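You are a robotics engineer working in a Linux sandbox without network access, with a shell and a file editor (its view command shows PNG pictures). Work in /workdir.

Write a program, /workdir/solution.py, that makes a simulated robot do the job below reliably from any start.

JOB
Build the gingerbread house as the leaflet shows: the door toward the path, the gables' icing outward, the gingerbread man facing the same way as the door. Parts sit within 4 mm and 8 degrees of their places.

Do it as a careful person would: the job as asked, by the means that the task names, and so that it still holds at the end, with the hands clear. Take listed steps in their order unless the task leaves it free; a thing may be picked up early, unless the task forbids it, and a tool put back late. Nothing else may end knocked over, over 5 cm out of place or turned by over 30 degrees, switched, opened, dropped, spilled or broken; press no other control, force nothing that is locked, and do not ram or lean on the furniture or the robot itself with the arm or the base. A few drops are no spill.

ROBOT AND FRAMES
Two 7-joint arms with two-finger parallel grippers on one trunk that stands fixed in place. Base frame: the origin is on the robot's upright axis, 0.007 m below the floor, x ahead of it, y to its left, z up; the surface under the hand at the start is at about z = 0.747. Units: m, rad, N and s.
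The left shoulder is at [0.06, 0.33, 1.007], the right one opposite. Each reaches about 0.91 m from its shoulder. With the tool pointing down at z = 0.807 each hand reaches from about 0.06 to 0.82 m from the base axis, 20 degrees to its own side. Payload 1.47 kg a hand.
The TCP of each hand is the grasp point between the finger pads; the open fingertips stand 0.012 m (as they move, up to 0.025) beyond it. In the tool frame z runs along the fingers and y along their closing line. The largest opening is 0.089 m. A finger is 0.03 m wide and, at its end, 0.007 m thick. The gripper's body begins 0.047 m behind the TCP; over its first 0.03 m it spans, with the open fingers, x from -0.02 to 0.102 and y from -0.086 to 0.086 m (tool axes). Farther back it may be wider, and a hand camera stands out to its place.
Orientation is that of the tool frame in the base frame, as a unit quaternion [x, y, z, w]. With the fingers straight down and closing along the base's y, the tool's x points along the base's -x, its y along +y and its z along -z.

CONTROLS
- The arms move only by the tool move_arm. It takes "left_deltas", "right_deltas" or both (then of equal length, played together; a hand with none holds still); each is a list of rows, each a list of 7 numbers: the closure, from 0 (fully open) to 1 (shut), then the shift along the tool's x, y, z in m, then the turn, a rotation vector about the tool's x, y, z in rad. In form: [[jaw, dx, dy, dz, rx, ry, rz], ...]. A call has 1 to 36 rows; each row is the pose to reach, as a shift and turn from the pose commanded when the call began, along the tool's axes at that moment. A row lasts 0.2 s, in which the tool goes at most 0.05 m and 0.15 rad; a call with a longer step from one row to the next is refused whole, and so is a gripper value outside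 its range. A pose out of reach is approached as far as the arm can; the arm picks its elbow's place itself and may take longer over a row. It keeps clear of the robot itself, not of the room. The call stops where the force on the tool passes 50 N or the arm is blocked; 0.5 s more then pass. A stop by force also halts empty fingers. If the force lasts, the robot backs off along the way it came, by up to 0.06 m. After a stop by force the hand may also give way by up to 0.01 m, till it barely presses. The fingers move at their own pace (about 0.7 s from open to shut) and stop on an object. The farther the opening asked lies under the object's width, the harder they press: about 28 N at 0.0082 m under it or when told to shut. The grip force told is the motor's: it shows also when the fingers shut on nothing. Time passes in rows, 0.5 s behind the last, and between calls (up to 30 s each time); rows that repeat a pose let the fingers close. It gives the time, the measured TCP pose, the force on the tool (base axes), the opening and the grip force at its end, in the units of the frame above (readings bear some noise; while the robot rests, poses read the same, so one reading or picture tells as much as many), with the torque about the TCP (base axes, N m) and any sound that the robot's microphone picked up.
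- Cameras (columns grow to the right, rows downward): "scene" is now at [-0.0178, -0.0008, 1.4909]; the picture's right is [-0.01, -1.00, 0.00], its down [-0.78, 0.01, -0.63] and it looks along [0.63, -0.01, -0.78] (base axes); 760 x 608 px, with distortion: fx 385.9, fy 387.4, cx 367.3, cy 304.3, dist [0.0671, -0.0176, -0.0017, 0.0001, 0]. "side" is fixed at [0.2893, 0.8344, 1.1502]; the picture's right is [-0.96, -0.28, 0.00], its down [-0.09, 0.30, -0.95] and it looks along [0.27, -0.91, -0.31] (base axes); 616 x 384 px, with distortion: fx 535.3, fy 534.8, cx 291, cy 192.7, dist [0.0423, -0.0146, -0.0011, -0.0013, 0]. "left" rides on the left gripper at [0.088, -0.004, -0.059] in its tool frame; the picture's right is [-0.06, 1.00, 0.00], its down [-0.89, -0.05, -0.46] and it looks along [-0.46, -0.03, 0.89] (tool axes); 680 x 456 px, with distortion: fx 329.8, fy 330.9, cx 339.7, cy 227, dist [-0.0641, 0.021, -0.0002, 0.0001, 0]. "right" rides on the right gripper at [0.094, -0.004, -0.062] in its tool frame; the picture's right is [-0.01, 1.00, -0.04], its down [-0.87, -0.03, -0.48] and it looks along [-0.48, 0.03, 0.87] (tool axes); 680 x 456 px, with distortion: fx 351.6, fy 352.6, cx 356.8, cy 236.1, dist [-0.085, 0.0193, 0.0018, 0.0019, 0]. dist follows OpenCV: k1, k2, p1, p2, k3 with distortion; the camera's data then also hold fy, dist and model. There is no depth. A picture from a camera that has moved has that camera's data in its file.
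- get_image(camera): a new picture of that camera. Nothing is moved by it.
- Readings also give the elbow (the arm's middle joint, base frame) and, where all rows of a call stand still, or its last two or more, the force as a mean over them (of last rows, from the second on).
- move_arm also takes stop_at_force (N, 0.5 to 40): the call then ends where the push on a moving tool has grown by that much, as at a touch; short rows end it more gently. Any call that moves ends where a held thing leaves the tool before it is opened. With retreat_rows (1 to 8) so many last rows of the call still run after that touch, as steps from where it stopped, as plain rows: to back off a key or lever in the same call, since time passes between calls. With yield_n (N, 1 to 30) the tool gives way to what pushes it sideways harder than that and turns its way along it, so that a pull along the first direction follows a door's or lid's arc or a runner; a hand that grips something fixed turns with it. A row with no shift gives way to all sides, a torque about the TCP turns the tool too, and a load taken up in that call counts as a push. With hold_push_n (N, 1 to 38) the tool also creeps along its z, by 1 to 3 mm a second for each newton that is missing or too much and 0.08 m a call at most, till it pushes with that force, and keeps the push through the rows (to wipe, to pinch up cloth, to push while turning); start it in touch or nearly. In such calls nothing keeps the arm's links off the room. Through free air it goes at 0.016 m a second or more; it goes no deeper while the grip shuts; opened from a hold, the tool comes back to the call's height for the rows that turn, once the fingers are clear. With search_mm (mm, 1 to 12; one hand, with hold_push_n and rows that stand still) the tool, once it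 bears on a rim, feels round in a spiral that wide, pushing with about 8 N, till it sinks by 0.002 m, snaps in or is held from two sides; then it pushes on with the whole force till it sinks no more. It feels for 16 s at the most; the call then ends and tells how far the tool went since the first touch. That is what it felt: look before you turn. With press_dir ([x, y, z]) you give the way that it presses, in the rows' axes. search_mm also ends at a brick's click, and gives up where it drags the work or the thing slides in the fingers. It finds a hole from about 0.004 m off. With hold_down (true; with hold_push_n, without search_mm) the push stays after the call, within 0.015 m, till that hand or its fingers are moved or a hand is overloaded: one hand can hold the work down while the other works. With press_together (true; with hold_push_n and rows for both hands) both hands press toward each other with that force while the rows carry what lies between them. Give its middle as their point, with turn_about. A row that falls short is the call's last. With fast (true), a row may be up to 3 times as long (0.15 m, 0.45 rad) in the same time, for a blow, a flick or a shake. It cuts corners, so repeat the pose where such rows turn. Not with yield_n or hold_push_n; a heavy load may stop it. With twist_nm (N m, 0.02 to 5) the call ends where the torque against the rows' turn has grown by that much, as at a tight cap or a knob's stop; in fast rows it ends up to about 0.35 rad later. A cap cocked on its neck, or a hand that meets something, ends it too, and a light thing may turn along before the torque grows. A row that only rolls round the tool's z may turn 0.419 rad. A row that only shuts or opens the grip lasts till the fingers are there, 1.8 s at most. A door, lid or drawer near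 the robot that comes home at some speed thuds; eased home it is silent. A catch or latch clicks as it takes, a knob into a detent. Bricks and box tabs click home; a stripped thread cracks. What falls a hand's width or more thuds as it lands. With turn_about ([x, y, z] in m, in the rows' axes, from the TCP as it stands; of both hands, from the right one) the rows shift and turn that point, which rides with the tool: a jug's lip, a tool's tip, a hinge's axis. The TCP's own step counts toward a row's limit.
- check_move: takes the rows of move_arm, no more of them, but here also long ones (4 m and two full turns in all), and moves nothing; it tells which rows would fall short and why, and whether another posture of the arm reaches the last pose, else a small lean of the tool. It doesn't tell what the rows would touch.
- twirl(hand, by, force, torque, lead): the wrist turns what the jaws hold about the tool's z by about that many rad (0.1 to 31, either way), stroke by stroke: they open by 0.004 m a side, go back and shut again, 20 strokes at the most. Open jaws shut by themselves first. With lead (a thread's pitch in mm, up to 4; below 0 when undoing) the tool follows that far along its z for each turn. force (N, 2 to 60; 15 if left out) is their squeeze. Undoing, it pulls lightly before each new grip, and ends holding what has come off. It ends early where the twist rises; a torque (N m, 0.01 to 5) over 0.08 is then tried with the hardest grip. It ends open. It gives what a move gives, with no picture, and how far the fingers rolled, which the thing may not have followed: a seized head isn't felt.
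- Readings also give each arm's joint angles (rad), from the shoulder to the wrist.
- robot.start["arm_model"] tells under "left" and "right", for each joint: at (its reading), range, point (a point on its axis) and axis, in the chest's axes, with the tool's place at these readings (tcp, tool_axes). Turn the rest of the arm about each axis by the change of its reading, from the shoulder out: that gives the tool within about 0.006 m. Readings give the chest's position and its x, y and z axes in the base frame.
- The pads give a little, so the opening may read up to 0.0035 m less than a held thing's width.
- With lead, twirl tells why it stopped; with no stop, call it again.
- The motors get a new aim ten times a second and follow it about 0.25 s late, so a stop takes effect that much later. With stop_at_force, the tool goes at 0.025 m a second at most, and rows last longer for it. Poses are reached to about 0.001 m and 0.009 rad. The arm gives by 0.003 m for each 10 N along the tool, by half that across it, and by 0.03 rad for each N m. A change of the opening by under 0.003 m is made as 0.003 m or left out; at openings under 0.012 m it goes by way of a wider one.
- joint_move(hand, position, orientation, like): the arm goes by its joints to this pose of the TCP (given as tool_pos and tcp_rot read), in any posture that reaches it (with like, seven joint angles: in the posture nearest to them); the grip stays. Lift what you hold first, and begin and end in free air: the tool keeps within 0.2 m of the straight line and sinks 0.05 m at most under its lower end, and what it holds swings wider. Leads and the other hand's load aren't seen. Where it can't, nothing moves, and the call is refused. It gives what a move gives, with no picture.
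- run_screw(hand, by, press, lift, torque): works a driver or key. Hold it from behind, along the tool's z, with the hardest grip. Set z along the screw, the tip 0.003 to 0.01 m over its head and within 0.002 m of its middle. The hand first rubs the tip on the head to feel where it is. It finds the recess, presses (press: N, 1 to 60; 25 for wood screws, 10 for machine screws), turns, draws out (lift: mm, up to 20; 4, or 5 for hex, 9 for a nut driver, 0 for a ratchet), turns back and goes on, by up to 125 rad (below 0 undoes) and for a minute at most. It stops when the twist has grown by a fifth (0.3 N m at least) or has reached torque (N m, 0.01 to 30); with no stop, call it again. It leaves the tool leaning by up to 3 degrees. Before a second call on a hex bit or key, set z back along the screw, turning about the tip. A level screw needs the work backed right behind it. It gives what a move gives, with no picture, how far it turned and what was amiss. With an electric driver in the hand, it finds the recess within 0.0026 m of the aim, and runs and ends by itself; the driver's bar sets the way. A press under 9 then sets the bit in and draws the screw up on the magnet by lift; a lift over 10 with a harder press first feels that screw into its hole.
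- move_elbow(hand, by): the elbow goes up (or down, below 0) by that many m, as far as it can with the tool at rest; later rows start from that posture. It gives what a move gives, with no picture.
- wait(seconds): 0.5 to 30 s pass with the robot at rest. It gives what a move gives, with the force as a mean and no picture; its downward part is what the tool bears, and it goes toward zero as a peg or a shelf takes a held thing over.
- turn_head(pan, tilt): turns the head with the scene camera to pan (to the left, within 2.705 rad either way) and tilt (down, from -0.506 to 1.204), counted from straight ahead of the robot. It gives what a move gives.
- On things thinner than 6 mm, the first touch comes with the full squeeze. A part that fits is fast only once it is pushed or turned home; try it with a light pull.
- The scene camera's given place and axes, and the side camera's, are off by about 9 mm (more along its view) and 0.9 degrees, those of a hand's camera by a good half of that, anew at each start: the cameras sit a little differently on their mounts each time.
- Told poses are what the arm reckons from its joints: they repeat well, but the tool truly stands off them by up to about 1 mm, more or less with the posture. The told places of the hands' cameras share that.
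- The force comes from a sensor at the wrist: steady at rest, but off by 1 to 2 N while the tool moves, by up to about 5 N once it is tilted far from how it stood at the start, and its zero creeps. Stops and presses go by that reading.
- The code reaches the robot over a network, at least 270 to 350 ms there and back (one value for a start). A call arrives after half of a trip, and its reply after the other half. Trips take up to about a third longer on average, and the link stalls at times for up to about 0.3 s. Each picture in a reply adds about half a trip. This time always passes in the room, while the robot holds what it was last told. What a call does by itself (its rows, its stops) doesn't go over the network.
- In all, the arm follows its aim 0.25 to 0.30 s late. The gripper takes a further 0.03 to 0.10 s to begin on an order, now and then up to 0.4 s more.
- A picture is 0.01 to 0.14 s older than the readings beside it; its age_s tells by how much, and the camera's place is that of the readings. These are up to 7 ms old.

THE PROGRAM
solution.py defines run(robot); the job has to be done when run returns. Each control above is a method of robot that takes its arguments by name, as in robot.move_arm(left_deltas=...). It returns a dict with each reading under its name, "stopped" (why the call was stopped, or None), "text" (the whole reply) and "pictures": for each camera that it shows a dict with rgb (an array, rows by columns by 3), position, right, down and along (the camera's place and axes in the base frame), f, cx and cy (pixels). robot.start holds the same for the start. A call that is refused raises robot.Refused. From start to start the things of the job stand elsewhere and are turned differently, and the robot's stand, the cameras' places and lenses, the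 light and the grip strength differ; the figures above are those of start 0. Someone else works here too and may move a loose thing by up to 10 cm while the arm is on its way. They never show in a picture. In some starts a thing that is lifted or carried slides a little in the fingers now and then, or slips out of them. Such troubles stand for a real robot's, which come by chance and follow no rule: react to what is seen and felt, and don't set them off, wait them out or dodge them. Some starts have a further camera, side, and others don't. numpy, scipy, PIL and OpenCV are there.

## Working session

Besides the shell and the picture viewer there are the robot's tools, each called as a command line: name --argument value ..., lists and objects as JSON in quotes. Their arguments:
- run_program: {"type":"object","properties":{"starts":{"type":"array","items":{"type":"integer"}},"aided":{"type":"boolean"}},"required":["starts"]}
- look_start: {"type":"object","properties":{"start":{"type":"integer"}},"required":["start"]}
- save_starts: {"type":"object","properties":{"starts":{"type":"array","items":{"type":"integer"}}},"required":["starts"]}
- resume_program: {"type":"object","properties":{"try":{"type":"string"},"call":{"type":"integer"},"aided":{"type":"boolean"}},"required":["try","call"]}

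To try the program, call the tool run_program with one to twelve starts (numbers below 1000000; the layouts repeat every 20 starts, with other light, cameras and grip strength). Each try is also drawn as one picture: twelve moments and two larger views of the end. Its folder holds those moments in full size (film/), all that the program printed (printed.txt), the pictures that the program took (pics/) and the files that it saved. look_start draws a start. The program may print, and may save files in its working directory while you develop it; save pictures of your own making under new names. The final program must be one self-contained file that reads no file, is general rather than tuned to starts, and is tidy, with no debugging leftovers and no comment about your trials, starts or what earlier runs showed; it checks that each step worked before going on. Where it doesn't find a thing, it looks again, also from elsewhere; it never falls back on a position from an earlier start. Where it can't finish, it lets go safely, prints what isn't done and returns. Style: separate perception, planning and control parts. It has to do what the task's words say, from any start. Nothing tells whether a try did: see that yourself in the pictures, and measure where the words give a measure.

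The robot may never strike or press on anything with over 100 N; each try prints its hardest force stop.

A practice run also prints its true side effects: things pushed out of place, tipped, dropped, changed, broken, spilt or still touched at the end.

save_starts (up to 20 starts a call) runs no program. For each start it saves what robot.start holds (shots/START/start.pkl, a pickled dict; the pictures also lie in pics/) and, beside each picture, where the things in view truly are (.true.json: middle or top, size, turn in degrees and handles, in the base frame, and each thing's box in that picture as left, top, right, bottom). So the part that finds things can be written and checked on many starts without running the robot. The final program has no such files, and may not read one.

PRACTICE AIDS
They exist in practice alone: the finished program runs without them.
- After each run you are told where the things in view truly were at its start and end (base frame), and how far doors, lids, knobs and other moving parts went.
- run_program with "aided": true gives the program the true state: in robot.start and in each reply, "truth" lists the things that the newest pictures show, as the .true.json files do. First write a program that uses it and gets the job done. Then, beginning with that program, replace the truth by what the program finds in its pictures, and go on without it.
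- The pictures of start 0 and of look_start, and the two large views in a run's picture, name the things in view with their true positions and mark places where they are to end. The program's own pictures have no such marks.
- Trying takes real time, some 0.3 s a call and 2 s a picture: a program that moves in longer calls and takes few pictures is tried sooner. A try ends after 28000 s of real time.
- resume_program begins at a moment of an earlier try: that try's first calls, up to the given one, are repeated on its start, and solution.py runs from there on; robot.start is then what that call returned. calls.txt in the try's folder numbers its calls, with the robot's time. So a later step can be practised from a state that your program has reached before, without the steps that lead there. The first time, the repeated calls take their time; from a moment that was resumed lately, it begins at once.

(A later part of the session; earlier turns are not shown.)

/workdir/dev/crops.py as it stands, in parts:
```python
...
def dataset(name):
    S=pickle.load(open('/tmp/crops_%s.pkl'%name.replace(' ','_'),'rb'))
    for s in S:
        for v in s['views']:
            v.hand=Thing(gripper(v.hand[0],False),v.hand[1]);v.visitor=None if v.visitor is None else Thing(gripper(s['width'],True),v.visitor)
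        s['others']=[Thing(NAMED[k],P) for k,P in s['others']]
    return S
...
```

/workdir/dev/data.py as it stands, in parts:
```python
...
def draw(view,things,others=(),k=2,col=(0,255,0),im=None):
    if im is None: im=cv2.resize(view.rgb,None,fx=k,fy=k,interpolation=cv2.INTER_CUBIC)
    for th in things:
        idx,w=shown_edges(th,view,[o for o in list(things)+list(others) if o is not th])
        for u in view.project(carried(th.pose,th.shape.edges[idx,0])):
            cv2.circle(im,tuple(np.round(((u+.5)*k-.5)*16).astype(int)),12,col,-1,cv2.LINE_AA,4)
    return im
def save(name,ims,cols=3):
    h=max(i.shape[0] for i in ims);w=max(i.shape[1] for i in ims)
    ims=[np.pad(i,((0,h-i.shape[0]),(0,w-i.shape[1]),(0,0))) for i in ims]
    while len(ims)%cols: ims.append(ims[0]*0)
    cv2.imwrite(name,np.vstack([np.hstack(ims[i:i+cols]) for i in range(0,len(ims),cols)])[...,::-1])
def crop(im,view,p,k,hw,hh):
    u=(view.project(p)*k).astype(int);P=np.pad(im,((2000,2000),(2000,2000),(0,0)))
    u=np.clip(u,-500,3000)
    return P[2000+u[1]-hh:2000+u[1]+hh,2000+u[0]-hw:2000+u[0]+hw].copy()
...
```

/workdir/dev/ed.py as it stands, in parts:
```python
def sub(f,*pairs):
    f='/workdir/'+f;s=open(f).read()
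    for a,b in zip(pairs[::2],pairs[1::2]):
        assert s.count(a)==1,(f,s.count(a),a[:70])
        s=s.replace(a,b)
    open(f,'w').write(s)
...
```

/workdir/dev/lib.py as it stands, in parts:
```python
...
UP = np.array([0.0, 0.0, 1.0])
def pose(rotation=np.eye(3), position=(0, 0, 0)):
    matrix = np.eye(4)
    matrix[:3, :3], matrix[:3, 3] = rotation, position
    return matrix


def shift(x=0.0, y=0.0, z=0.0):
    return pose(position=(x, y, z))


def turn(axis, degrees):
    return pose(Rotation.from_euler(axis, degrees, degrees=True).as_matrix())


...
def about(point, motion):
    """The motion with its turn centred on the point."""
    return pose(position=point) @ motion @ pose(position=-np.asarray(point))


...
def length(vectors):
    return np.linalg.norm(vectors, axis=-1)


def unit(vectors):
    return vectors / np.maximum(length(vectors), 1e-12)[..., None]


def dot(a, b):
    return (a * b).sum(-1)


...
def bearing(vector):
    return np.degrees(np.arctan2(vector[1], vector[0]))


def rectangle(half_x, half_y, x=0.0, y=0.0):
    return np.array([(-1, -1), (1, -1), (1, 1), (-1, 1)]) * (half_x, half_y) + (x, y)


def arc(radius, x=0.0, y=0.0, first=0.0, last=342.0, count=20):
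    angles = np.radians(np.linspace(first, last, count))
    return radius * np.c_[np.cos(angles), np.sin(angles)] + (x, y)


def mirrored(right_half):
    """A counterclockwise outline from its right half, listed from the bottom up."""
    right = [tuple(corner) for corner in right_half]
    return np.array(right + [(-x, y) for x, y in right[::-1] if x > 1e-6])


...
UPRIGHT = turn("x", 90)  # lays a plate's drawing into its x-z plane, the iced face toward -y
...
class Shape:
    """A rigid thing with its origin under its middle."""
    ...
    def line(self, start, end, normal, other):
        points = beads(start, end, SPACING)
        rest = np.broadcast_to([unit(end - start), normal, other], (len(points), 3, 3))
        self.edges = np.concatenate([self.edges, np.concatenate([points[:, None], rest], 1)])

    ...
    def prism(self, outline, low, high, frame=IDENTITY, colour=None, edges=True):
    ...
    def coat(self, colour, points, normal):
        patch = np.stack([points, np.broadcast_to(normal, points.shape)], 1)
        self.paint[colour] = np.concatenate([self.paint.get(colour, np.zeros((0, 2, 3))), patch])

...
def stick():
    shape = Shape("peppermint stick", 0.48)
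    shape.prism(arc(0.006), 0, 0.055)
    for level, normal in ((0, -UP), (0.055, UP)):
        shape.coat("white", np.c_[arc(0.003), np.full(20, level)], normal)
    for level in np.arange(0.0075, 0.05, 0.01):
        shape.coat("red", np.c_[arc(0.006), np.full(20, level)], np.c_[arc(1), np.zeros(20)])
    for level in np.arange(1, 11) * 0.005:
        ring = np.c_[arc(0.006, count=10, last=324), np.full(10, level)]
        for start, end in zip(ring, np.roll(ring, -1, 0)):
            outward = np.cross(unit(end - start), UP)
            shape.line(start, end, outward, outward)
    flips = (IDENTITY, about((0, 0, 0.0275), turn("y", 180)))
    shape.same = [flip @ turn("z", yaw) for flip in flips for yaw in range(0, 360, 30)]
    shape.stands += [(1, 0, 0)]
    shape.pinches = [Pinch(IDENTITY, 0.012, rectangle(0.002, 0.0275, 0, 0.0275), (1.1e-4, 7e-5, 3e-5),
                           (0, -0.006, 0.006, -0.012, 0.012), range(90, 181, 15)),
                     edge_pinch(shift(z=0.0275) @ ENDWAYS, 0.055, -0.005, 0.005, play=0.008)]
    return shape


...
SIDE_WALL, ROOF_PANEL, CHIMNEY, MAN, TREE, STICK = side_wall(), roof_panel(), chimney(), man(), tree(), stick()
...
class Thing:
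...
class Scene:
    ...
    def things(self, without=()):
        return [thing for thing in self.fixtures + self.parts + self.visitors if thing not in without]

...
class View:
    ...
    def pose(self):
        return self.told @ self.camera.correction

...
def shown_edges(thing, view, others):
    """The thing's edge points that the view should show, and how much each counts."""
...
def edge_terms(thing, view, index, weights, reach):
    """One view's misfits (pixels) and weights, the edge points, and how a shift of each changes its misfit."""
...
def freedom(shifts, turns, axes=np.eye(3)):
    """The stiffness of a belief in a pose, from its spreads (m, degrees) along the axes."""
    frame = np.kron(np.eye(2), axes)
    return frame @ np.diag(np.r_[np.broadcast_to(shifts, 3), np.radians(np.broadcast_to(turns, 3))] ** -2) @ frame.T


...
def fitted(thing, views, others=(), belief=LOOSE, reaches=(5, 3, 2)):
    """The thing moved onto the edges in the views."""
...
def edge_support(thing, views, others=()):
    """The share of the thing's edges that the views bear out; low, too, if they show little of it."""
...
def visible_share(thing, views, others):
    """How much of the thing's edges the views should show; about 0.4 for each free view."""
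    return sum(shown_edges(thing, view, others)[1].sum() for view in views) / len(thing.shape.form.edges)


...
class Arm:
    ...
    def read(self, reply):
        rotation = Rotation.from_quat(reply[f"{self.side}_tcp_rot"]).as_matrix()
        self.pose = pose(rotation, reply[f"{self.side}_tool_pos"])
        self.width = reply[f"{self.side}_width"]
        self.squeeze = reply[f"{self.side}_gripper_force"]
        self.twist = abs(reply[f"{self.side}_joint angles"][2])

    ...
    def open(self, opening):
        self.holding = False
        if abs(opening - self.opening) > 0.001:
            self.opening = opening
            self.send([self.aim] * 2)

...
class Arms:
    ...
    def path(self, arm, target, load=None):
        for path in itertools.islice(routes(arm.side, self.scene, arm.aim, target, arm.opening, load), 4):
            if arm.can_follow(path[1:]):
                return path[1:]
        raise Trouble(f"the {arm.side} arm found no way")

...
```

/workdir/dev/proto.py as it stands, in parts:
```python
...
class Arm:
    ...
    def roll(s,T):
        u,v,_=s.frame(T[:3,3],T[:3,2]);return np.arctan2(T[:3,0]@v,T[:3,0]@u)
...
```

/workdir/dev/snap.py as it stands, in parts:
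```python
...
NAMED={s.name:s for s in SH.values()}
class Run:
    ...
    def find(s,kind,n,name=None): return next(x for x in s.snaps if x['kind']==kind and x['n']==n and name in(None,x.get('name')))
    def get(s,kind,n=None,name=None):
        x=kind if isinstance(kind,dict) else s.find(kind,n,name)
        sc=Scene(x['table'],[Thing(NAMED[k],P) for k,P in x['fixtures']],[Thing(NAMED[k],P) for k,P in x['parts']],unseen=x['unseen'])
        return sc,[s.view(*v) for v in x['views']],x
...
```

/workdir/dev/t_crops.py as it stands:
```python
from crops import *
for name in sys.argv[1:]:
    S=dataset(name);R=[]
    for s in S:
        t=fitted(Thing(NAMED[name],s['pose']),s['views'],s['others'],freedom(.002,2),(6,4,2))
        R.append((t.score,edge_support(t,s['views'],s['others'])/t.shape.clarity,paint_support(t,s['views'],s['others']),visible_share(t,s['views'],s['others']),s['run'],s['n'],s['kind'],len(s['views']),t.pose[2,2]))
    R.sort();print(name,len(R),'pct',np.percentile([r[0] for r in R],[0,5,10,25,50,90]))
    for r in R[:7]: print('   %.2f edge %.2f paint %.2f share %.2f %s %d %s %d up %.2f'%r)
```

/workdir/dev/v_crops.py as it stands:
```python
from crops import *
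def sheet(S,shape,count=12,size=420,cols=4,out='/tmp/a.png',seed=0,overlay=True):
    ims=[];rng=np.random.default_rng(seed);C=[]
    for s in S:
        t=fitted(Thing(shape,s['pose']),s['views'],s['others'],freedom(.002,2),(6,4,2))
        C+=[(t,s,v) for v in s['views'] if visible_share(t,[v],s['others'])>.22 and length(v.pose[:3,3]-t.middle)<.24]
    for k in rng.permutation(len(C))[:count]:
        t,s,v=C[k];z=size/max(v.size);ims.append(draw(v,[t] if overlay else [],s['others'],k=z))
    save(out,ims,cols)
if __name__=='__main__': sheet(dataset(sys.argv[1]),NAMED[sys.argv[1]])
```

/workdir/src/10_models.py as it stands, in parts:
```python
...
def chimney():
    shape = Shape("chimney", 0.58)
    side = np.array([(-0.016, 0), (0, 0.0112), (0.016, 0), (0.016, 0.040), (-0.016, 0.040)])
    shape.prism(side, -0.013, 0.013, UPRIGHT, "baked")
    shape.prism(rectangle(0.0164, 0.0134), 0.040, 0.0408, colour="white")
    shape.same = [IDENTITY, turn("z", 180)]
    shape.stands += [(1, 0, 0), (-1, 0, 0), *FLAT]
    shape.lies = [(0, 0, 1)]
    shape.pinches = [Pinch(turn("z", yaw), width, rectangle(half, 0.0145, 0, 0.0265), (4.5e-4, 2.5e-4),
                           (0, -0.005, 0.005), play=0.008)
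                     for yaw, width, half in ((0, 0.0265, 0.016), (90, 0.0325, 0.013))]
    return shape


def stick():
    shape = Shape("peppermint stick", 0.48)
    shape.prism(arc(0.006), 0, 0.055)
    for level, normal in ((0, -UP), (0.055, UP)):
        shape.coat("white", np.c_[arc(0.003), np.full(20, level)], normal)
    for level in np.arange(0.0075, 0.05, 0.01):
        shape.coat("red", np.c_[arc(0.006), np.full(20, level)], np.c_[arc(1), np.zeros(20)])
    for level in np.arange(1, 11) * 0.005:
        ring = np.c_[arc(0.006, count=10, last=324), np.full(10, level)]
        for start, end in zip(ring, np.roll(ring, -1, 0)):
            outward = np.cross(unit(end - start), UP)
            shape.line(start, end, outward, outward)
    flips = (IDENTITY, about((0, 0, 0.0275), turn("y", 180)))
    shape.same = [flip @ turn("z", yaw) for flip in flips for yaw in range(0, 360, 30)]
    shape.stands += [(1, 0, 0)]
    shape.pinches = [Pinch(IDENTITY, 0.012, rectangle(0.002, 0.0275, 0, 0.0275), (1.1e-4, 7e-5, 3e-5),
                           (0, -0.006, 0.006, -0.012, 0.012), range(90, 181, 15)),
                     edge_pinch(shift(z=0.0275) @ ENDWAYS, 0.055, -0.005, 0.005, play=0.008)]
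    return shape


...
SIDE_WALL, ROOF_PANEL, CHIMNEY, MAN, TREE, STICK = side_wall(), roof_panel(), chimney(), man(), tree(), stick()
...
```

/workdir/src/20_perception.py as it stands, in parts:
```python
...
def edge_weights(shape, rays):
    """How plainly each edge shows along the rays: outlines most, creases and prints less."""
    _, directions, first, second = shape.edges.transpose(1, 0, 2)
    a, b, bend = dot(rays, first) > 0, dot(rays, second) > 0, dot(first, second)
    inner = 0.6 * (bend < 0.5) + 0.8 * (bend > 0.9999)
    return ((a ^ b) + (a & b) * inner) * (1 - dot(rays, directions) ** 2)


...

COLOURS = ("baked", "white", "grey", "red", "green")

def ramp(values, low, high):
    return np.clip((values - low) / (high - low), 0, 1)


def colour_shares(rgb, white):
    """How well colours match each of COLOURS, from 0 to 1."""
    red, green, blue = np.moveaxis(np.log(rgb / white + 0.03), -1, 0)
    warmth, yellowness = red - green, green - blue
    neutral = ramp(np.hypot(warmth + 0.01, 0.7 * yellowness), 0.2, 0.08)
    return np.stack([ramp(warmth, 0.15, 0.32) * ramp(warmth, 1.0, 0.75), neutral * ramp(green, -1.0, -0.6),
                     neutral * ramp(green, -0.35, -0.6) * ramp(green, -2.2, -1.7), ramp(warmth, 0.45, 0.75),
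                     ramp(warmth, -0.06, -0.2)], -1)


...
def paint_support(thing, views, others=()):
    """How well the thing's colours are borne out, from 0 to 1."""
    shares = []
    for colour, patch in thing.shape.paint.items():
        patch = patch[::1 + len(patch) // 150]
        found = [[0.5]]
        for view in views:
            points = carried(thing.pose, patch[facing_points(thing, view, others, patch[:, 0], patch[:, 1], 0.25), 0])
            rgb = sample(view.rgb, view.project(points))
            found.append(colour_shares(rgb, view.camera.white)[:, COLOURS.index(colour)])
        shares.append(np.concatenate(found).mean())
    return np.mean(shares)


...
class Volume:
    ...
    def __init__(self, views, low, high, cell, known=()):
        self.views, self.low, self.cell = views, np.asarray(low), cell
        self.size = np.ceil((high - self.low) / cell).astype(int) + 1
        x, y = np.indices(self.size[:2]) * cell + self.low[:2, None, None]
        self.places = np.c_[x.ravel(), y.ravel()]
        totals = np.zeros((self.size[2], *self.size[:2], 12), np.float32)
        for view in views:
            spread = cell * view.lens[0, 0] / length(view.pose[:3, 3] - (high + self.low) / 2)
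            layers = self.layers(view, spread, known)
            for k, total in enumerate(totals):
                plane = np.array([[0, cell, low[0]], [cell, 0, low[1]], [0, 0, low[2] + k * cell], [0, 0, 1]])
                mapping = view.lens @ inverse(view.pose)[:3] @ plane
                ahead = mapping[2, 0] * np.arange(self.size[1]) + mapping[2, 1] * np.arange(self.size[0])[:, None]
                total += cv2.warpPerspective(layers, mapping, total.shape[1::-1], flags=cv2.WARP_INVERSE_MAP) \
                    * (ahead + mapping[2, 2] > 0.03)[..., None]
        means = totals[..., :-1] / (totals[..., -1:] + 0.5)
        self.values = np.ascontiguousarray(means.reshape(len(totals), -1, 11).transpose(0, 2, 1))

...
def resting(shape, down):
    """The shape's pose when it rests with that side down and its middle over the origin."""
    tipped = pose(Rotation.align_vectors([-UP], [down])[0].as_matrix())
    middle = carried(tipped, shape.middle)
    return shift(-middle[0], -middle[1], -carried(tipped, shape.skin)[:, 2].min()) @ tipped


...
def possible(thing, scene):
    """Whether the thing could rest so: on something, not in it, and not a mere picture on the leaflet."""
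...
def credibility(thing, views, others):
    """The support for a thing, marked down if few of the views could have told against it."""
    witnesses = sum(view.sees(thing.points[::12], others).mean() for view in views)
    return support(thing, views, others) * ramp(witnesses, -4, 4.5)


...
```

View /tmp/a.png

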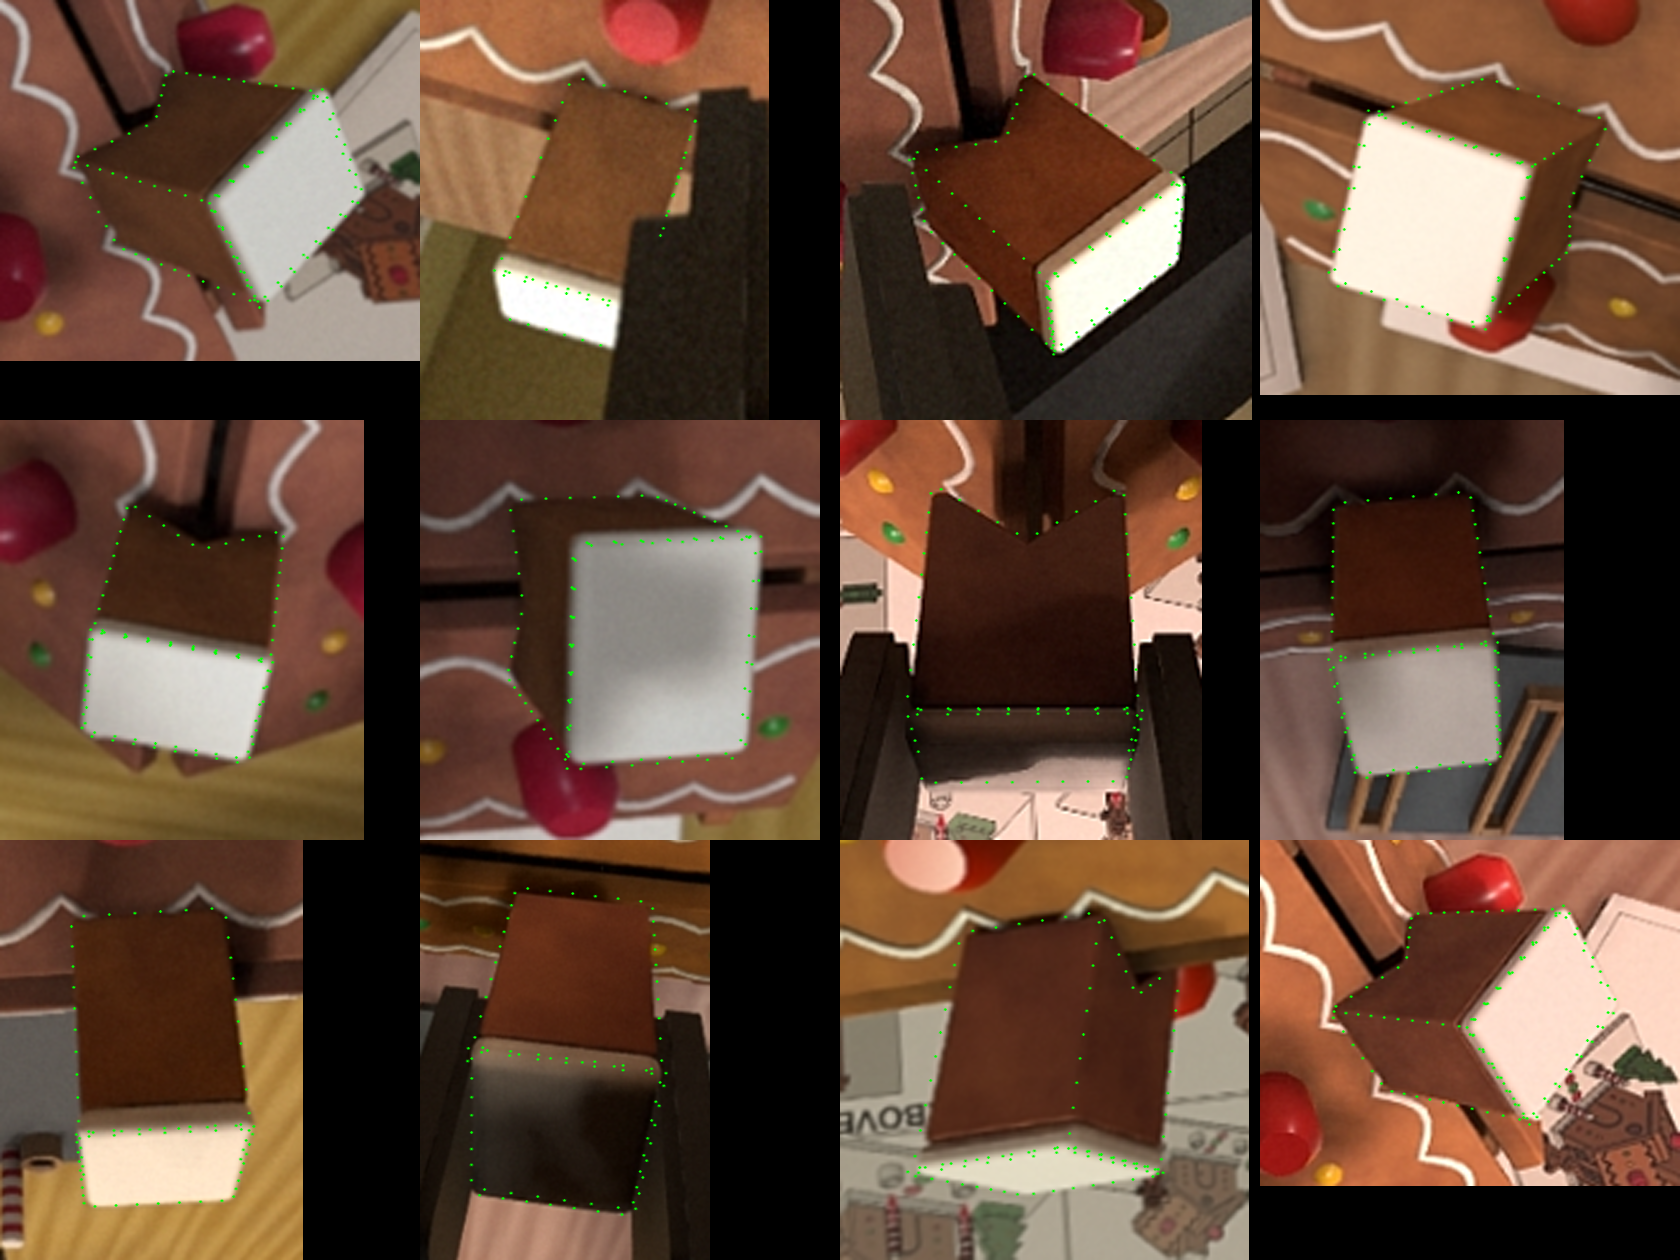

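```bash
cd /workdir/dev && cat > opt_shape.py <<'E'
from crops import *
def mk_ch(p):
    a,b,n,lo,hi,c,d=p
    shape=Shape('c',.58)
    shape.prism(np.array([(-a,0),(0,n),(a,0),(a,lo+.002),(-a,lo+.002)]),-b,b,UPRIGHT,'baked')
    shape.edges=shape.edges[shape.edges[:,0,2]<lo-.0005]
    shape.prism(rectangle(c,d),lo,hi,colour='white');return shape
def mk_st(p):
    r,rs,w,L,e=p
    shape=Shape('s',.48);shape.prism(arc(r),e,L-e)
    for level in np.arange(0.0075, 0.05, 0.01):
        shape.coat("red", np.c_[arc(r), np.full(20, level)], np.c_[arc(1), np.zeros(20)])
        for h in(level-w,level+w):
            ring = np.c_[arc(rs, count=10, last=324), np.full(10, h)]
            for start, end in zip(ring, np.roll(ring, -1, 0)):
                outward = np.cross(unit(end - start), UP);shape.line(start, end, outward, outward)
    return shape
name,mk,p={'ch':('chimney',mk_ch,[.016,.013,.0112,.0375,.0405,.0164,.0134]),'st':('peppermint stick',mk_st,[.006,.0063,.002,.055,0])}[sys.argv[1]]
S=dataset(name)[::int(sys.argv[2])]
def ev(p,upd=False):
    sh=mk(p);tot=[]
    for s in S:
        t=fitted(Thing(sh,s['pose']),s['views'],s['others'],freedom(.002,2),(6,4,2) if upd else (3,));tot.append(edge_support(t,s['views'],s['others']))
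        if upd: s['pose']=t.pose
    return np.mean(tot)
for step in(.0006,.0003):
    ev(p,1);best=ev(p);print(len(S),best)
    for k in range(len(p)):
        for sg in(-1,1):
            ok=False
            while 1:
                q=list(p);q[k]+=sg*step;v=ev(q)
                if v<=best+.001: break
                best,p,ok=v,q,True
            if ok: break
    print(name,step,best,np.round(p,4).tolist(),flush=True)
E
export OMP_NUM_THREADS=1 OPENBLAS_NUM_THREADS=1; time (python3 opt_shape.py ch 1 & python3 opt_shape.py st 2; wait)
```

```text
69 0.4251554445610972
peppermint stick 0.0006 0.4750953287741506 [0.006, 0.0039, 0.002, 0.0544, 0.0]
62 0.49743513281967916
chimney 0.0006 0.5222960343139827 [0.0154, 0.013, 0.01, 0.0375, 0.0405, 0.0164, 0.0134]
69 0.48243184236976644
peppermint stick 0.0003 0.4837231516279058 [0.006, 0.0039, 0.002, 0.0541, 0.0]
62 0.5236899854224385
chimney 0.0003 0.5311597925648007 [0.0157, 0.013, 0.01, 0.0375, 0.0405, 0.0161, 0.0131]
real	0m42.196s
user	1m11.829s
sys	0m0.172s
```

```bash
cd /workdir/dev && cat > /tmp/t2.py <<'E'
import sys;sys.path.insert(0,'/workdir/dev')
from v_crops import *
src=open('/workdir/dev/opt_shape.py').read();exec(src[src.index('def mk_ch'):src.index('name,mk')])
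S=dataset('peppermint stick');sh=mk_st([.006,.0063,.002,.055,0]);R=[]
for s in S:
    t=fitted(Thing(sh,s['pose']),s['views'],s['others'],freedom(.002,2),(6,4,2))
    for v in s['views']:
        idx,w=shown_edges(t,v,s['others']);m,tr,P,_=edge_terms(t,v,idx,w,4.);e=sh.edges[idx]
        lng=abs(e[:,1,2])>.9;end=~lng&((e[:,0,2]<1e-4)|(e[:,0,2]>.0549));cls=np.where(lng,0,np.where(end,1,2))
        sq=dot(e[:,2]@t.pose[:3,:3].T,unit(v.pose[:3,3]-P));R.append(np.c_[cls,w,tr,sq,length(v.pose[:3,3]-P)])
R=np.concatenate(R)
for c in range(3): k=R[:,0]==c;print(c,R[k,1].sum(),R[k,2].sum()/R[k,1].sum())
for a in np.arange(0,1,.1): k=(R[:,0]==2)&(R[:,3]>a)&(R[:,3]<a+.1);print('%.1f %.0f %.2f'%(a,R[k,1].sum(),R[k,2].sum()/R[k,1].sum()))
import v_crops
C=[]
for s in S:
    t=fitted(Thing(sh,s['pose']),s['views'],s['others'],freedom(.002,2),(6,4,2))
    C+=[(t,s,v) for v in s['views'] if visible_share(t,[v],s['others'])>.08 and length(v.pose[:3,3]-t.middle)<.2]
save('/tmp/a.png',[draw(C[k][2],[C[k][0]],C[k][1]['others'],k=400/max(C[k][2].size)) for k in np.random.default_rng(0).permutation(len(C))[:8]],4)
E
python3 /tmp/t2.py
```

```text
0 5172.8184451695615 0.4228684713039011
1 7931.610921993493 0.49323332956953986
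2 13462.462714833146 0.4347175049819983
0.0 1448 0.35
0.1 1718 0.24
0.2 1877 0.25
0.3 1367 0.37
0.4 1893 0.50
0.5 1777 0.56
0.6 1415 0.59
0.7 1033 0.58
0.8 669 0.62
0.9 263 0.58
```

View /tmp/a.png

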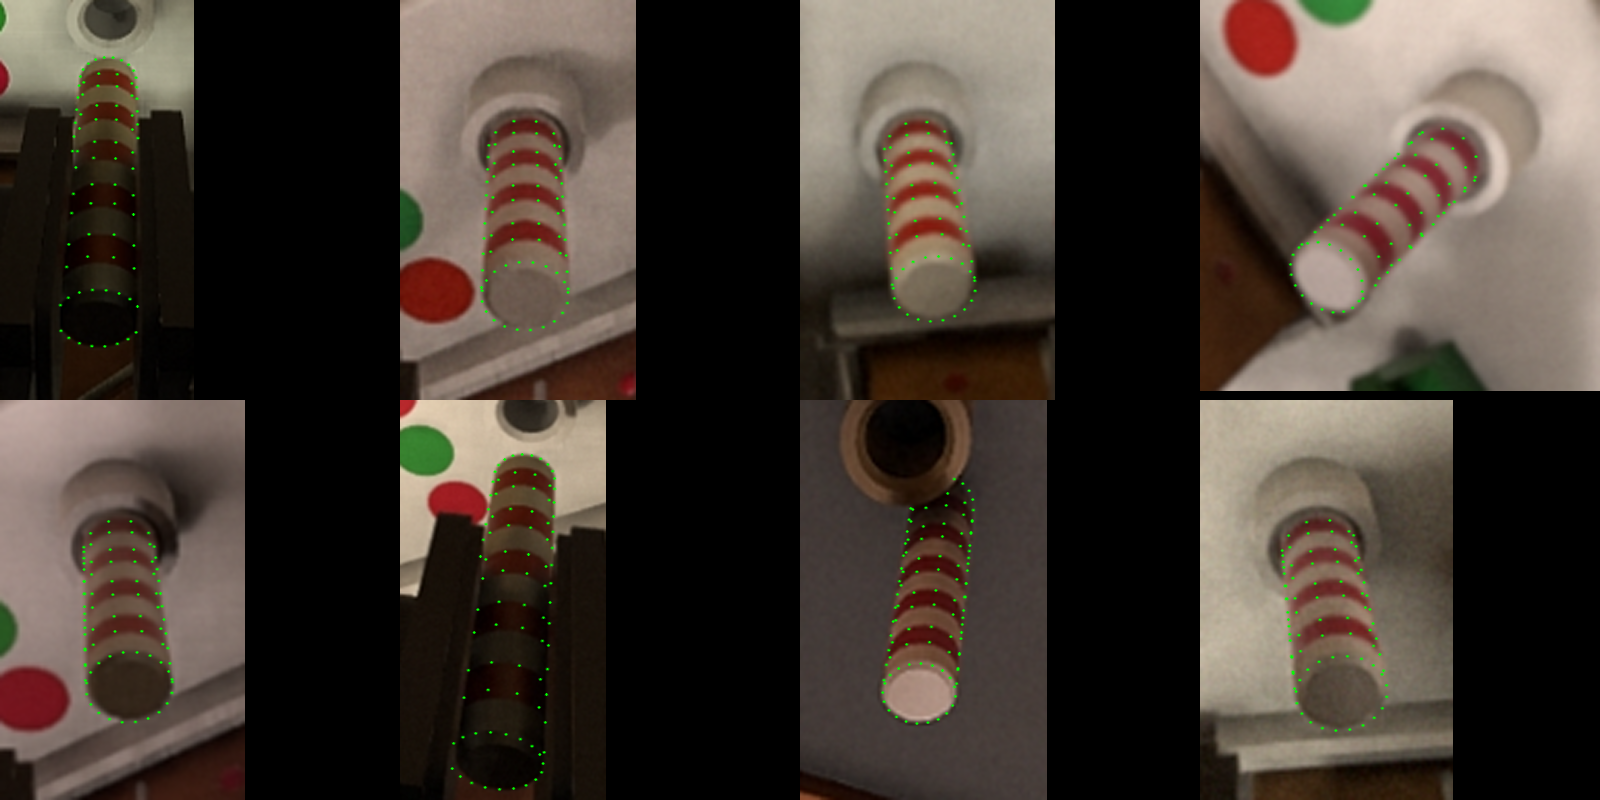

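```bash
cd /workdir && cat > /tmp/e.py <<'E'
import sys;sys.path.insert(0,'/workdir/dev')
from ed import *
sub('src/10_models.py',
'''    side = np.array([(-0.016, 0), (0, 0.0112), (0.016, 0), (0.016, 0.040), (-0.016, 0.040)])
    shape.prism(side, -0.013, 0.013, UPRIGHT, "baked")
    shape.prism(rectangle(0.0164, 0.0134), 0.040, 0.0408, colour="white")
''','''    shape.prism(mirrored([(0, 0.0104), (0.0158, 0), (0.0158, 0.0375)]), -0.013, 0.013, UPRIGHT, "baked")
    shape.edges = shape.edges[shape.edges[:, 0, 2] < 0.037]
    shape.prism(rectangle(0.0162, 0.0132), 0.0375, 0.0405, colour="pale")
''',
'''    for level, normal in ((0, -UP), (0.055, UP)):
        shape.coat("white", np.c_[arc(0.003), np.full(20, level)], normal)
    for level in np.arange(0.0075, 0.05, 0.01):
        shape.coat("red", np.c_[arc(0.006), np.full(20, level)], np.c_[arc(1), np.zeros(20)])
    for level in np.arange(1, 11) * 0.005:
''','''    bands = np.arange(0.0025, 0.055, 0.005)
    for level, colour in zip(bands, itertools.cycle(("pale", "red"))):
        shape.coat(colour, np.c_[arc(0.006), np.full(20, level)], np.c_[arc(1), np.zeros(20)])
    for level in np.r_[bands[1::2] - 0.002, bands[1::2] + 0.002]:
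''')
sub('src/20_perception.py',
'''    a, b, bend = dot(rays, first) > 0, dot(rays, second) > 0, dot(first, second)
    inner = 0.6 * (bend < 0.5) + 0.8 * (bend > 0.9999)
''','''    a, b, bend = dot(rays, first) > 0, dot(rays, second) > 0, dot(first, second)
    inner = 0.6 * (bend < 0.5) + 0.8 * (bend > 0.9999) * ramp(dot(rays, first), 0.1, 0.4)
''',
'COLOURS = ("baked", "white", "grey", "red", "green")','COLOURS = ("baked", "white", "grey", "red", "green", "pale")  # pale is white in any light or shade',
'''                     ramp(warmth, -0.06, -0.2)], -1)''','''                     ramp(warmth, -0.06, -0.2), ramp(warmth, -0.2, -0.06) * ramp(warmth, 0.34, 0.17)], -1)''',
'totals = np.zeros((self.size[2], *self.size[:2], 12), np.float32)','totals = np.zeros((self.size[2], *self.size[:2], 7 + len(COLOURS)), np.float32)',
'means.reshape(len(totals), -1, 11)','means.reshape(len(means), len(self.places), -1)')
E
python3 /tmp/e.py; python3 build.py; cd dev; export OMP_NUM_THREADS=1 OPENBLAS_NUM_THREADS=1
python3 t_crops.py chimney 'peppermint stick' tree 'gingerbread man' | grep -E "pct|^   0.[0-6]" & python3 t_crops.py 'roof panel' 'side wall' 'door gable' 'window gable' | grep pct > /tmp/o2; wait; cat /tmp/o2
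cat > /tmp/t1.py <<'E'
import sys;sys.path.insert(0,'/workdir/dev')
from snap import *
r=Run('032_start50')
for n in(538,566,590):
  sc,views,x=r.get('scan',n)
  best=max((fitted(Thing(STICK,shift(.691,-.464,sc.table)@turn('z',y)@resting(STICK,(1,0,0))),views,sc.things(),reaches=(8,5,3,2)) for y in range(0,180,10)),key=score_of)
  print(best.score,best.middle,bearing(best.pose[:3,2]),edge_support(best,views,sc.things()),paint_support(best,views,sc.things()),credibility(best,views,sc.things()),possible(best,sc))
E
python3 /tmp/t1.py
```

```text
chimney 62 pct [0.5  0.63 0.7  0.81 0.91 1.09]
   0.50 edge 0.50 paint 0.78 share 0.50 031_start18 439 hand 2 up 1.00
   0.58 edge 0.58 paint 0.82 share 0.55 031_start24 593 hand 2 up 1.00
   0.59 edge 0.59 paint 0.88 share 0.61 030_start27 313 refit 2 up 1.00
   0.63 edge 0.63 paint 0.94 share 0.42 031_start22 362 hand 2 up 1.00
   0.66 edge 0.66 paint 0.99 share 1.98 032_start45 689 refit 8 up 1.00
   0.69 edge 0.69 paint 0.99 share 1.37 031_start18 722 refit 8 up 1.00
peppermint stick 138 pct [0.55 0.69 0.74 0.84 1.02 1.16]
   0.55 edge 0.55 paint 0.65 share 0.15 030_start25 655 hand 2 up 1.00
   0.58 edge 0.58 paint 0.75 share 0.11 031_start1 931 hand 2 up 1.00
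   0.61 edge 0.76 paint 0.43 share 0.13 032_start20 714 refit 2 up 1.00
   0.66 edge 0.66 paint 0.74 share 0.16 030_start30 531 hand 2 up 1.00
   0.67 edge 0.67 paint 0.85 share 0.16 030_start31 457 hand 2 up 1.00
   0.68 edge 0.68 paint 0.75 share 0.15 030_start31 488 hand 2 up 1.00
   0.69 edge 0.69 paint 0.76 share 0.13 030_start34 475 hand 2 up 1.00
tree 83 pct [0.84 0.92 0.95 1.06 1.17 1.33]
gingerbread man 87 pct [0.62 0.74 0.76 0.86 0.94 1.05]
   0.62 edge 0.62 paint 0.94 share 0.22 031_start1 703 hand 2 up 1.00
   0.69 edge 0.69 paint 0.89 share 0.29 030_start37 336 hand 2 up 1.00
roof panel 128 pct [0.49 0.59 0.61 0.8  0.93 1.14]
side wall 217 pct [0.55 0.73 0.79 0.86 0.94 1.15]
door gable 72 pct [0.8  0.91 0.95 1.   1.11 1.31]
window gable 75 pct [0.76 0.83 0.86 0.93 1.06 1.26]
0.664489399082811 [ 0.69 -0.46  0.75] 148.65270695897786 0.31895491155974925 0.832268745248114 0.664489399082811 True
0.698958140104668 [ 0.69 -0.46  0.75] 148.6653423253066 0.3354999072502406 0.902267981189274 0.698958140104668 True
0.5824699113178026 [ 0.69 -0.46  0.75] 149.7335800513936 0.2795855574325452 0.6705167029125888 0.5824699113178026 True
```

```bash
cd /workdir && cat > /tmp/e.py <<'E'
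import sys;sys.path.insert(0,'/workdir/dev')
from ed import *
sub('src/10_models.py','Shape("chimney", 0.58)','Shape("chimney", 0.54)','Shape("peppermint stick", 0.48)','Shape("peppermint stick", 0.42)')
sub('src/20_perception.py','found = [[0.5]]','found = [[0.55] * 4]','''    return np.mean(shares)
''','''    return np.prod(shares) ** (1 / len(shares))
''')
E
python3 /tmp/e.py; python3 build.py; grep -n "roof" runs/032_start38/log.txt | grep -E "found|plan|refit" | sed 's/ q\[.*//' | cut -c1-170 | sed -n 1,60p; cat dev/t_scans.py
```

```text
12:92 172 found roof panel [ 518.1 -262.5 769.2] up [0.0, 0.01, 1.0] 1.00 1.00 0.00
13:92 172 found roof panel [ 663.2 -248.9 769.3] up [0.01, -0.0, 1.0] 0.92 0.92 0.00
191:477 1026 plan right roof panel w19 pen0.8 cost 1.3 tilt 30>17 from [ 518.1 -262.5 769.2] 17s
192:482 1036 refit roof panel 1 0.73 [ 0.8 -0.3 0. ][-0. -0.2 -0. ] T-me [0.1 2.3 1.8] tilt 0/0.6
193:484 1039 refit roof panel 1 0.71 [-0.1 -0.2 0. ][-0.1 -0.1 -0. ] T-me [0.1 2.5 1.8] tilt 0/0.5
207:520 1117 found roof panel [494.8 -1. 758.2] up [-0.0, -0.25, -0.97] 0.88 0.88 0.00
210:524 1156 plan right roof panel w19 pen0.8 cost 1.3 tilt 30>17 from [ 663.2 -248.9 769.3] 35s
211:527 1161 refit roof panel 1 0.91 [-0.2 1.1 0.1][-0.3 0. -0.2] T-me [1.4 0.9 1.7] tilt 0/0.5
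212:529 1164 refit roof panel 1 0.98 [-0.4 0.1 0.1][0. 0.1 0.1] T-me [1.8 0.7 1.6] tilt 0/0.5
245:570 1233 refit roof panel 2 0.99 [ 1.3 -0.2 -1.7][ 0. -0. -0.3] T-me [-0.9 1. 0.8] tilt 35/35.0
252:574 1246 plan left roof panel w71 pen1.0 cost 10.8 tilt 14>90 from [494.8 -1. 758.2] REGRIP [433.3 38.3 809.6] 13s
253:578 1253 refit roof panel 1 1.22 [-0.4 0. 0. ][-0. -0. -0.2] T-me [ 0.9 1.3 -19.8] tilt 14/165.5
254:580 1256 refit roof panel 1 1.25 [0.3 0.1 0. ][ 0. -0. 0.] T-me [ 0.7 1.2 -19.8] tilt 14/165.5
261:603 1308 refit roof panel 2 1.16 [-0.3 0.6 -0.9][-0.2 0.5 0.2] T-me [ -1. 0.9 -20.7] tilt 90/89.8
263:604 1308 plan left roof panel w19 pen0.8 cost 2.1 tilt 41>49 from [444.3 44.3 810.2] 6s
264:608 1319 refit roof panel 1 0.92 [-0.7 -0. -1.7][ 0.5 0.1 -0.4] T-me [ -0.2 0.7 -19. ] tilt 90/90.3
265:610 1322 refit roof panel 1 0.91 [ 0.4 -0. -0.2][ 0.1 -0.1 -0.1] T-me [ -0.7 0.7 -18.8] tilt 90/90.4
273:642 1377 refit roof panel 8 0.62 [-0.7 0.5 0.9][-0.4 -0.5 0. ] T-me [ -0.2 0.4 -19.7] tilt 90/90.0
276:643 1377 plan left roof panel w19 pen0.6 cost 2.4 tilt 30>66 from [444. 43. 810.6] 7s
277:646 1387 refit roof panel 1 0.73 [0.3 0. 0.4][ 0.1 -0.1 -0.1] T-me [ -0.5 0.4 -20. ] tilt 90/90.1
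278:648 1390 refit roof panel 1 0.68 [ 0.1 0. -0.1][-0. 0. -0.1] T-me [ -0.6 0.4 -20. ] tilt 90/90.1
285:677 1438 refit roof panel 8 0.65 [-0.5 -0. -0.4][0. 0. 0.] T-me [ -0.1 0.3 -19.6] tilt 90/90.1
289:681 1452 plan left roof panel w19 pen0.6 cost 2.4 tilt 30>66 from [443.9 42.8 810.6] 10s
290:684 1457 refit roof panel 1 0.85 [ 0.1 -0.1 0.3][0.1 0.1 0.1] T-me [ -0.2 0.4 -19.8] tilt 90/90.3
291:686 1459 refit roof panel 1 0.82 [0.3 0. 0. ][ 0.3 -0. 0.1] T-me [ -0.4 0.2 -19.8] tilt 90/90.6
298:715 1507 refit roof panel 8 0.61 [-0.2 0.1 0.1][-0.4 -0.1 -0.2] T-me [ -0.3 0.2 -19.9] tilt 90/90.1
301:716 1507 plan left roof panel w19 pen0.8 cost 4.1 tilt 42>49 from [444.2 43.2 810.7] 6s
302:719 1518 refit roof panel 1 0.77 [ 0.3 -0. 0.5][-0.1 -0.2 -0. ] T-me [ -0.6 0.3 -20.4] tilt 90/90.0
303:721 1521 refit roof panel 1 0.80 [ 0.4 -0. 0.2][0. 0.1 0.1] T-me [ -1. 0.3 -20.6] tilt 90/90.0
310:750 1568 refit roof panel 8 0.66 [-0.4 0.4 -0.8][0.2 0.2 0.1] T-me [ -0.5 -0.2 -19.9] tilt 90/90.2
313:751 1568 plan left roof panel w71 pen1.0 cost 8.2 tilt 0>0 from [443.9 43.4 811.1] REGRIP [433.3 23.3 809.6] 14s
314:755 1581 refit roof panel 1 1.37 [ 0.4 -0. -0. ][-0.5 -0.1 0.1] T-me [ -1. 0. -19.8] tilt 90/89.7
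315:757 1584 refit roof panel 1 1.15 [ 0. -0. -0.1][-0.1 0.1 0.1] T-me [ -1. 0.1 -19.7] tilt 90/89.6
322:780 1627 refit roof panel 2 1.14 [-0.8 -0.2 0.7][0.1 0. 0. ] T-me [ 0.1 -1.3 -19.9] tilt 90/89.9
324:781 1627 plan left roof panel w71 pen1.0 cost 8.2 tilt 0>0 from [445.2 31.1 809.7] REGRIP [433.3 23.3 809.6] 10s
325:784 1636 refit roof panel 1 1.49 [-0.2 0. -0.1][-0. 0.2 -0. ] T-me [ 0.5 -1.3 -19.9] tilt 90/89.9
326:786 1638 refit roof panel 1 1.38 [ 0.3 -0. 0.2][-0.1 -0. 0. ] T-me [ 0.2 -1.3 -20.1] tilt 90/90.0
333:809 1682 refit roof panel 2 1.24 [-0.3 -0.1 0.1][ 0.1 -0.3 0. ] T-me [ 1.2 -1.4 -20.4] tilt 90/89.9
335:810 1682 plan left roof panel w71 pen1.0 cost 8.2 tilt 0>0 from [445. 30.4 809.7] REGRIP [433.3 23.3 809.6] 15s
336:813 1691 refit roof panel 1 1.49 [-0.2 -0. -0.1][-0.1 0.2 -0. ] T-me [ 1.6 -1.3 -20.2] tilt 90/90.0
337:815 1694 refit roof panel 1 1.39 [ 0.1 0. -0. ][ 0. -0. -0.] T-me [ 1.4 -1.3 -20.2] tilt 90/90.0
344:838 1737 refit roof panel 2 1.23 [-0.2 0. -0.2][ 0.2 -0.3 0. ] T-me [ 0.7 -1.5 -20.9] tilt 90/89.8
346:839 1737 plan left roof panel w71 pen1.0 cost 8.2 tilt 0>0 from [444.7 30.1 809.5] REGRIP [433.3 23.3 809.6] 15s
347:842 1747 refit roof panel 1 1.50 [ 0.1 -0. -0.3][-0.1 0.2 -0. ] T-me [ 0.7 -1.5 -20.6] tilt 90/90.0
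348:844 1749 refit roof panel 1 1.38 [-0.1 -0. 0.1][-0. -0. -0.] T-me [ 0.8 -1.4 -20.7] tilt 90/90.0
355:867 1792 refit roof panel 2 1.13 [-0.6 0.1 0. ][ 0.1 -0.3 0. ] T-me [ 0.7 -1.5 -19.8] tilt 90/89.9
357:868 1792 plan left roof panel w71 pen1.0 cost 8.2 tilt 0>0 from [444.7 30.6 809.5] REGRIP [433.3 23.3 809.6] 9s
358:871 1801 refit roof panel 1 1.47 [-0.2 -0. -0. ][-0.1 0.3 0. ] T-me [ 0.9 -1.5 -19.7] tilt 90/90.0
359:873 1804 refit roof panel 1 1.38 [-0.1 -0. -0.1][-0. -0.1 -0. ] T-me [ 1. -1.5 -19.7] tilt 90/90.0
366:896 1847 refit roof panel 2 1.31 [-0.6 -0. -0.3][ 0.1 -0.2 0.1] T-me [ 1. -1.4 -20.8] tilt 90/89.9
368:897 1847 plan left roof panel w71 pen1.0 cost 8.2 tilt 0>0 from [444.5 30.4 809.6] REGRIP [433.3 23.3 809.6] 20s
369:900 1857 refit roof panel 1 1.49 [-0.1 0. -0.3][-0.1 0.2 -0. ] T-me [ 1.2 -1.4 -20.5] tilt 90/89.9
370:902 1859 refit roof panel 1 1.38 [ 0. -0. -0.1][-0. -0. -0.] T-me [ 1.2 -1.4 -20.5] tilt 90/90.0
378:925 1902 refit roof panel 2 0.05 [ 0. -0.1 0. ][-0. 0.3 0.1] T-me [ 76.4 -44.5 170.5] tilt 35/90.0
383:950 1940 refit roof panel 8 0.03 [-0.1 0.1 -0.1][ 0. 0. -0.] T-me [ 77.5 -44.5 170.2] tilt 35/90.0
402:1003 2088 refit roof panel 8 0.86 [ 0.8 -0.9 1.9][-0. 0.9 0.2] T-me [-0.8 0.4 -0.1] tilt 35/35.9
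485:1244 2722 refit roof panel 8 0.88 [ 0.4 -0.1 -0.2][ 0.1 -0.2 -0. ] T-me [-1. 0.5 0.2] tilt 35/35.7
492:1244 2722 TROUBLE not found: roof panel
from snap import *
import lib,time,os
np.set_printoptions(precision=1,suppress=True,linewidth=200)
runs=sorted(os.path.basename(d) for p in sys.argv[2:] for d in glob.glob('/workdir/runs/'+p))[int(sys.argv[1])::2]
_ad=lib.adopt;out=[];cnt=[0]
def ad(scene,guesses,views,least):
    old=list(scene.parts);_ad(scene,guesses,views,least);cnt[0]+=least>.7
    for p in scene.parts:
        if p not in old: o=scene.things(without=[p]);out.append((round(float(credibility(p,views,o)),2),round(float(support(p,views,o)),2),p.shape.name.split()[-1],least))
lib.adopt=ad
for name in runs:
    r=Run(name);S=[x for x in r.snaps if x['kind']=='scan'];groups=[S[:2]]+[[x] for x in S[2:]]
    for g in groups:
        G=[r.get(x) for x in g];sc=G[-1][0]
        if not sc.missing(): continue
        out.clear();cnt[0]=0;t=time.time();find_parts(sc,[(v,x['corners']) for _,v,x in G])
        print(name[1:3],name[9:],g[-1]['n'],'st',cnt[0],'%.0fs'%(time.time()-t),*sorted(out)[:2],'MISSING' if sc.missing() else '',*[s.name for s in sc.missing()],flush=True)
```

```bash
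cd /workdir/dev && cat > /tmp/t3.py <<'E'
import sys;sys.path.insert(0,'/workdir/dev')
from crops import *
name=sys.argv[1];sh=NAMED[name]
M=[about((0,0,.004),turn('x',180))] if sh is ROOF_PANEL else [about((0,0,.023),turn(a,d)@turn('z',y)) for a,d in(('x',0),('x',90),('x',180),('x',270),('y',90),('y',270)) for y in(0,90)][1:]
def ev(t,views,o): return (t.score-.4)*visible_share(t,views,o)
def test(P,views,o,tag):
    t=fitted(Thing(sh,P),views,o,freedom(.004,4),(8,5,3,2))
    ms=[fitted(Thing(sh,t.pose@m),views,o,freedom(.004,4),(8,5,3,2)) for m in M];m=max(ms,key=lambda m:ev(m,views,o))
    return (ev(m,views,o)/ev(t,views,o),t.score,m.score,paint_support(t,views,o),paint_support(m,views,o),tag)
R=sorted([test(s['pose'],s['views'],s['others'],(s['run'],s['n'],s['kind'],len(s['views']))) for s in dataset(name) if s['kind']=='refit'],reverse=True)
for r in R[:10]: print('%.2f score %.2f %.2f paint %.2f %.2f %s'%r)
print(np.percentile([r[0] for r in R],[10,50,90]))
if sh is ROOF_PANEL:
    r=Run('032_start38')
    for n in(603,642,677,780):
        sc,views,x=r.get('refit',n,name);o=[t for t in sc.things() if not np.allclose(t.pose,x['pose'])];print('wrong: %.2f score %.2f %.2f paint %.2f %.2f %s'%test(x['pose'],views,o,n))
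    P=r.find('refit',578)['pose'];sc,views,x=r.get('scan',520);print('wrong: %.2f score %.2f %.2f paint %.2f %.2f %s'%test(P,views,sc.things(),520))
    t=Thing(sh,P);save('/tmp/a.png',[crop(draw(v,[t],sc.things(),k=2),v,t.middle,2,220,190) for v in views],4)
E
export OMP_NUM_THREADS=1 OPENBLAS_NUM_THREADS=1; python3 /tmp/t3.py chimney > /tmp/o2 & python3 /tmp/t3.py 'roof panel'; wait; cat /tmp/o2
```

```text
2.40 score 0.53 0.79 paint 0.67 0.66 ('032_start26', 460, 'refit', 2)
2.37 score 0.63 1.15 paint 0.86 0.68 ('030_start36', 255, 'refit', 2)
2.01 score 0.58 0.92 paint 0.83 0.66 ('030_start39', 280, 'refit', 2)
1.97 score 0.53 0.77 paint 0.86 0.69 ('031_start1', 403, 'refit', 2)
1.95 score 0.76 1.37 paint 0.93 0.68 ('031_start24', 532, 'refit', 2)
1.71 score 0.67 0.98 paint 0.78 0.68 ('030_start35', 261, 'refit', 2)
1.23 score 0.61 0.76 paint 0.86 0.68 ('030_start31', 288, 'refit', 2)
1.22 score 0.65 0.83 paint 0.87 0.69 ('030_start25', 299, 'refit', 2)
1.21 score 0.63 0.80 paint 0.86 0.68 ('031_start18', 380, 'refit', 2)
1.18 score 0.61 0.76 paint 0.89 0.69 ('032_start45', 438, 'refit', 2)
[0.59 0.79 1.17]
wrong: 1.19 score 1.17 1.07 paint 0.68 0.88 603
wrong: 2.50 score 0.54 0.76 paint 0.46 0.91 642
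wrong: 2.31 score 0.56 0.78 paint 0.46 0.91 677
wrong: 1.20 score 1.16 1.07 paint 0.66 0.89 780
wrong: 1.37 score 0.88 0.87 paint 0.66 0.90 520
0.56 score 1.02 0.76 paint 0.93 0.61 ('032_start29', 506, 'refit', 8)
0.52 score 1.04 0.74 paint 0.95 0.40 ('032_start26', 528, 'refit', 8)
0.45 score 1.02 0.65 paint 0.91 0.57 ('030_start27', 313, 'refit', 2)
0.37 score 0.94 0.60 paint 0.95 0.67 ('031_start1', 372, 'refit', 8)
0.37 score 1.24 0.72 paint 0.94 0.77 ('030_start33', 344, 'refit', 2)
0.36 score 1.19 0.67 paint 0.97 0.62 ('030_start25', 503, 'refit', 2)
0.36 score 1.17 0.68 paint 0.98 0.59 ('032_start26', 430, 'refit', 8)
0.35 score 1.18 0.64 paint 0.97 0.61 ('030_start31', 345, 'refit', 2)
0.35 score 1.16 0.64 paint 0.97 0.62 ('032_start48', 574, 'refit', 2)
0.34 score 0.90 0.57 paint 0.96 0.59 ('032_start50', 566, 'refit', 8)
[-0.1   0.2   0.36]
```

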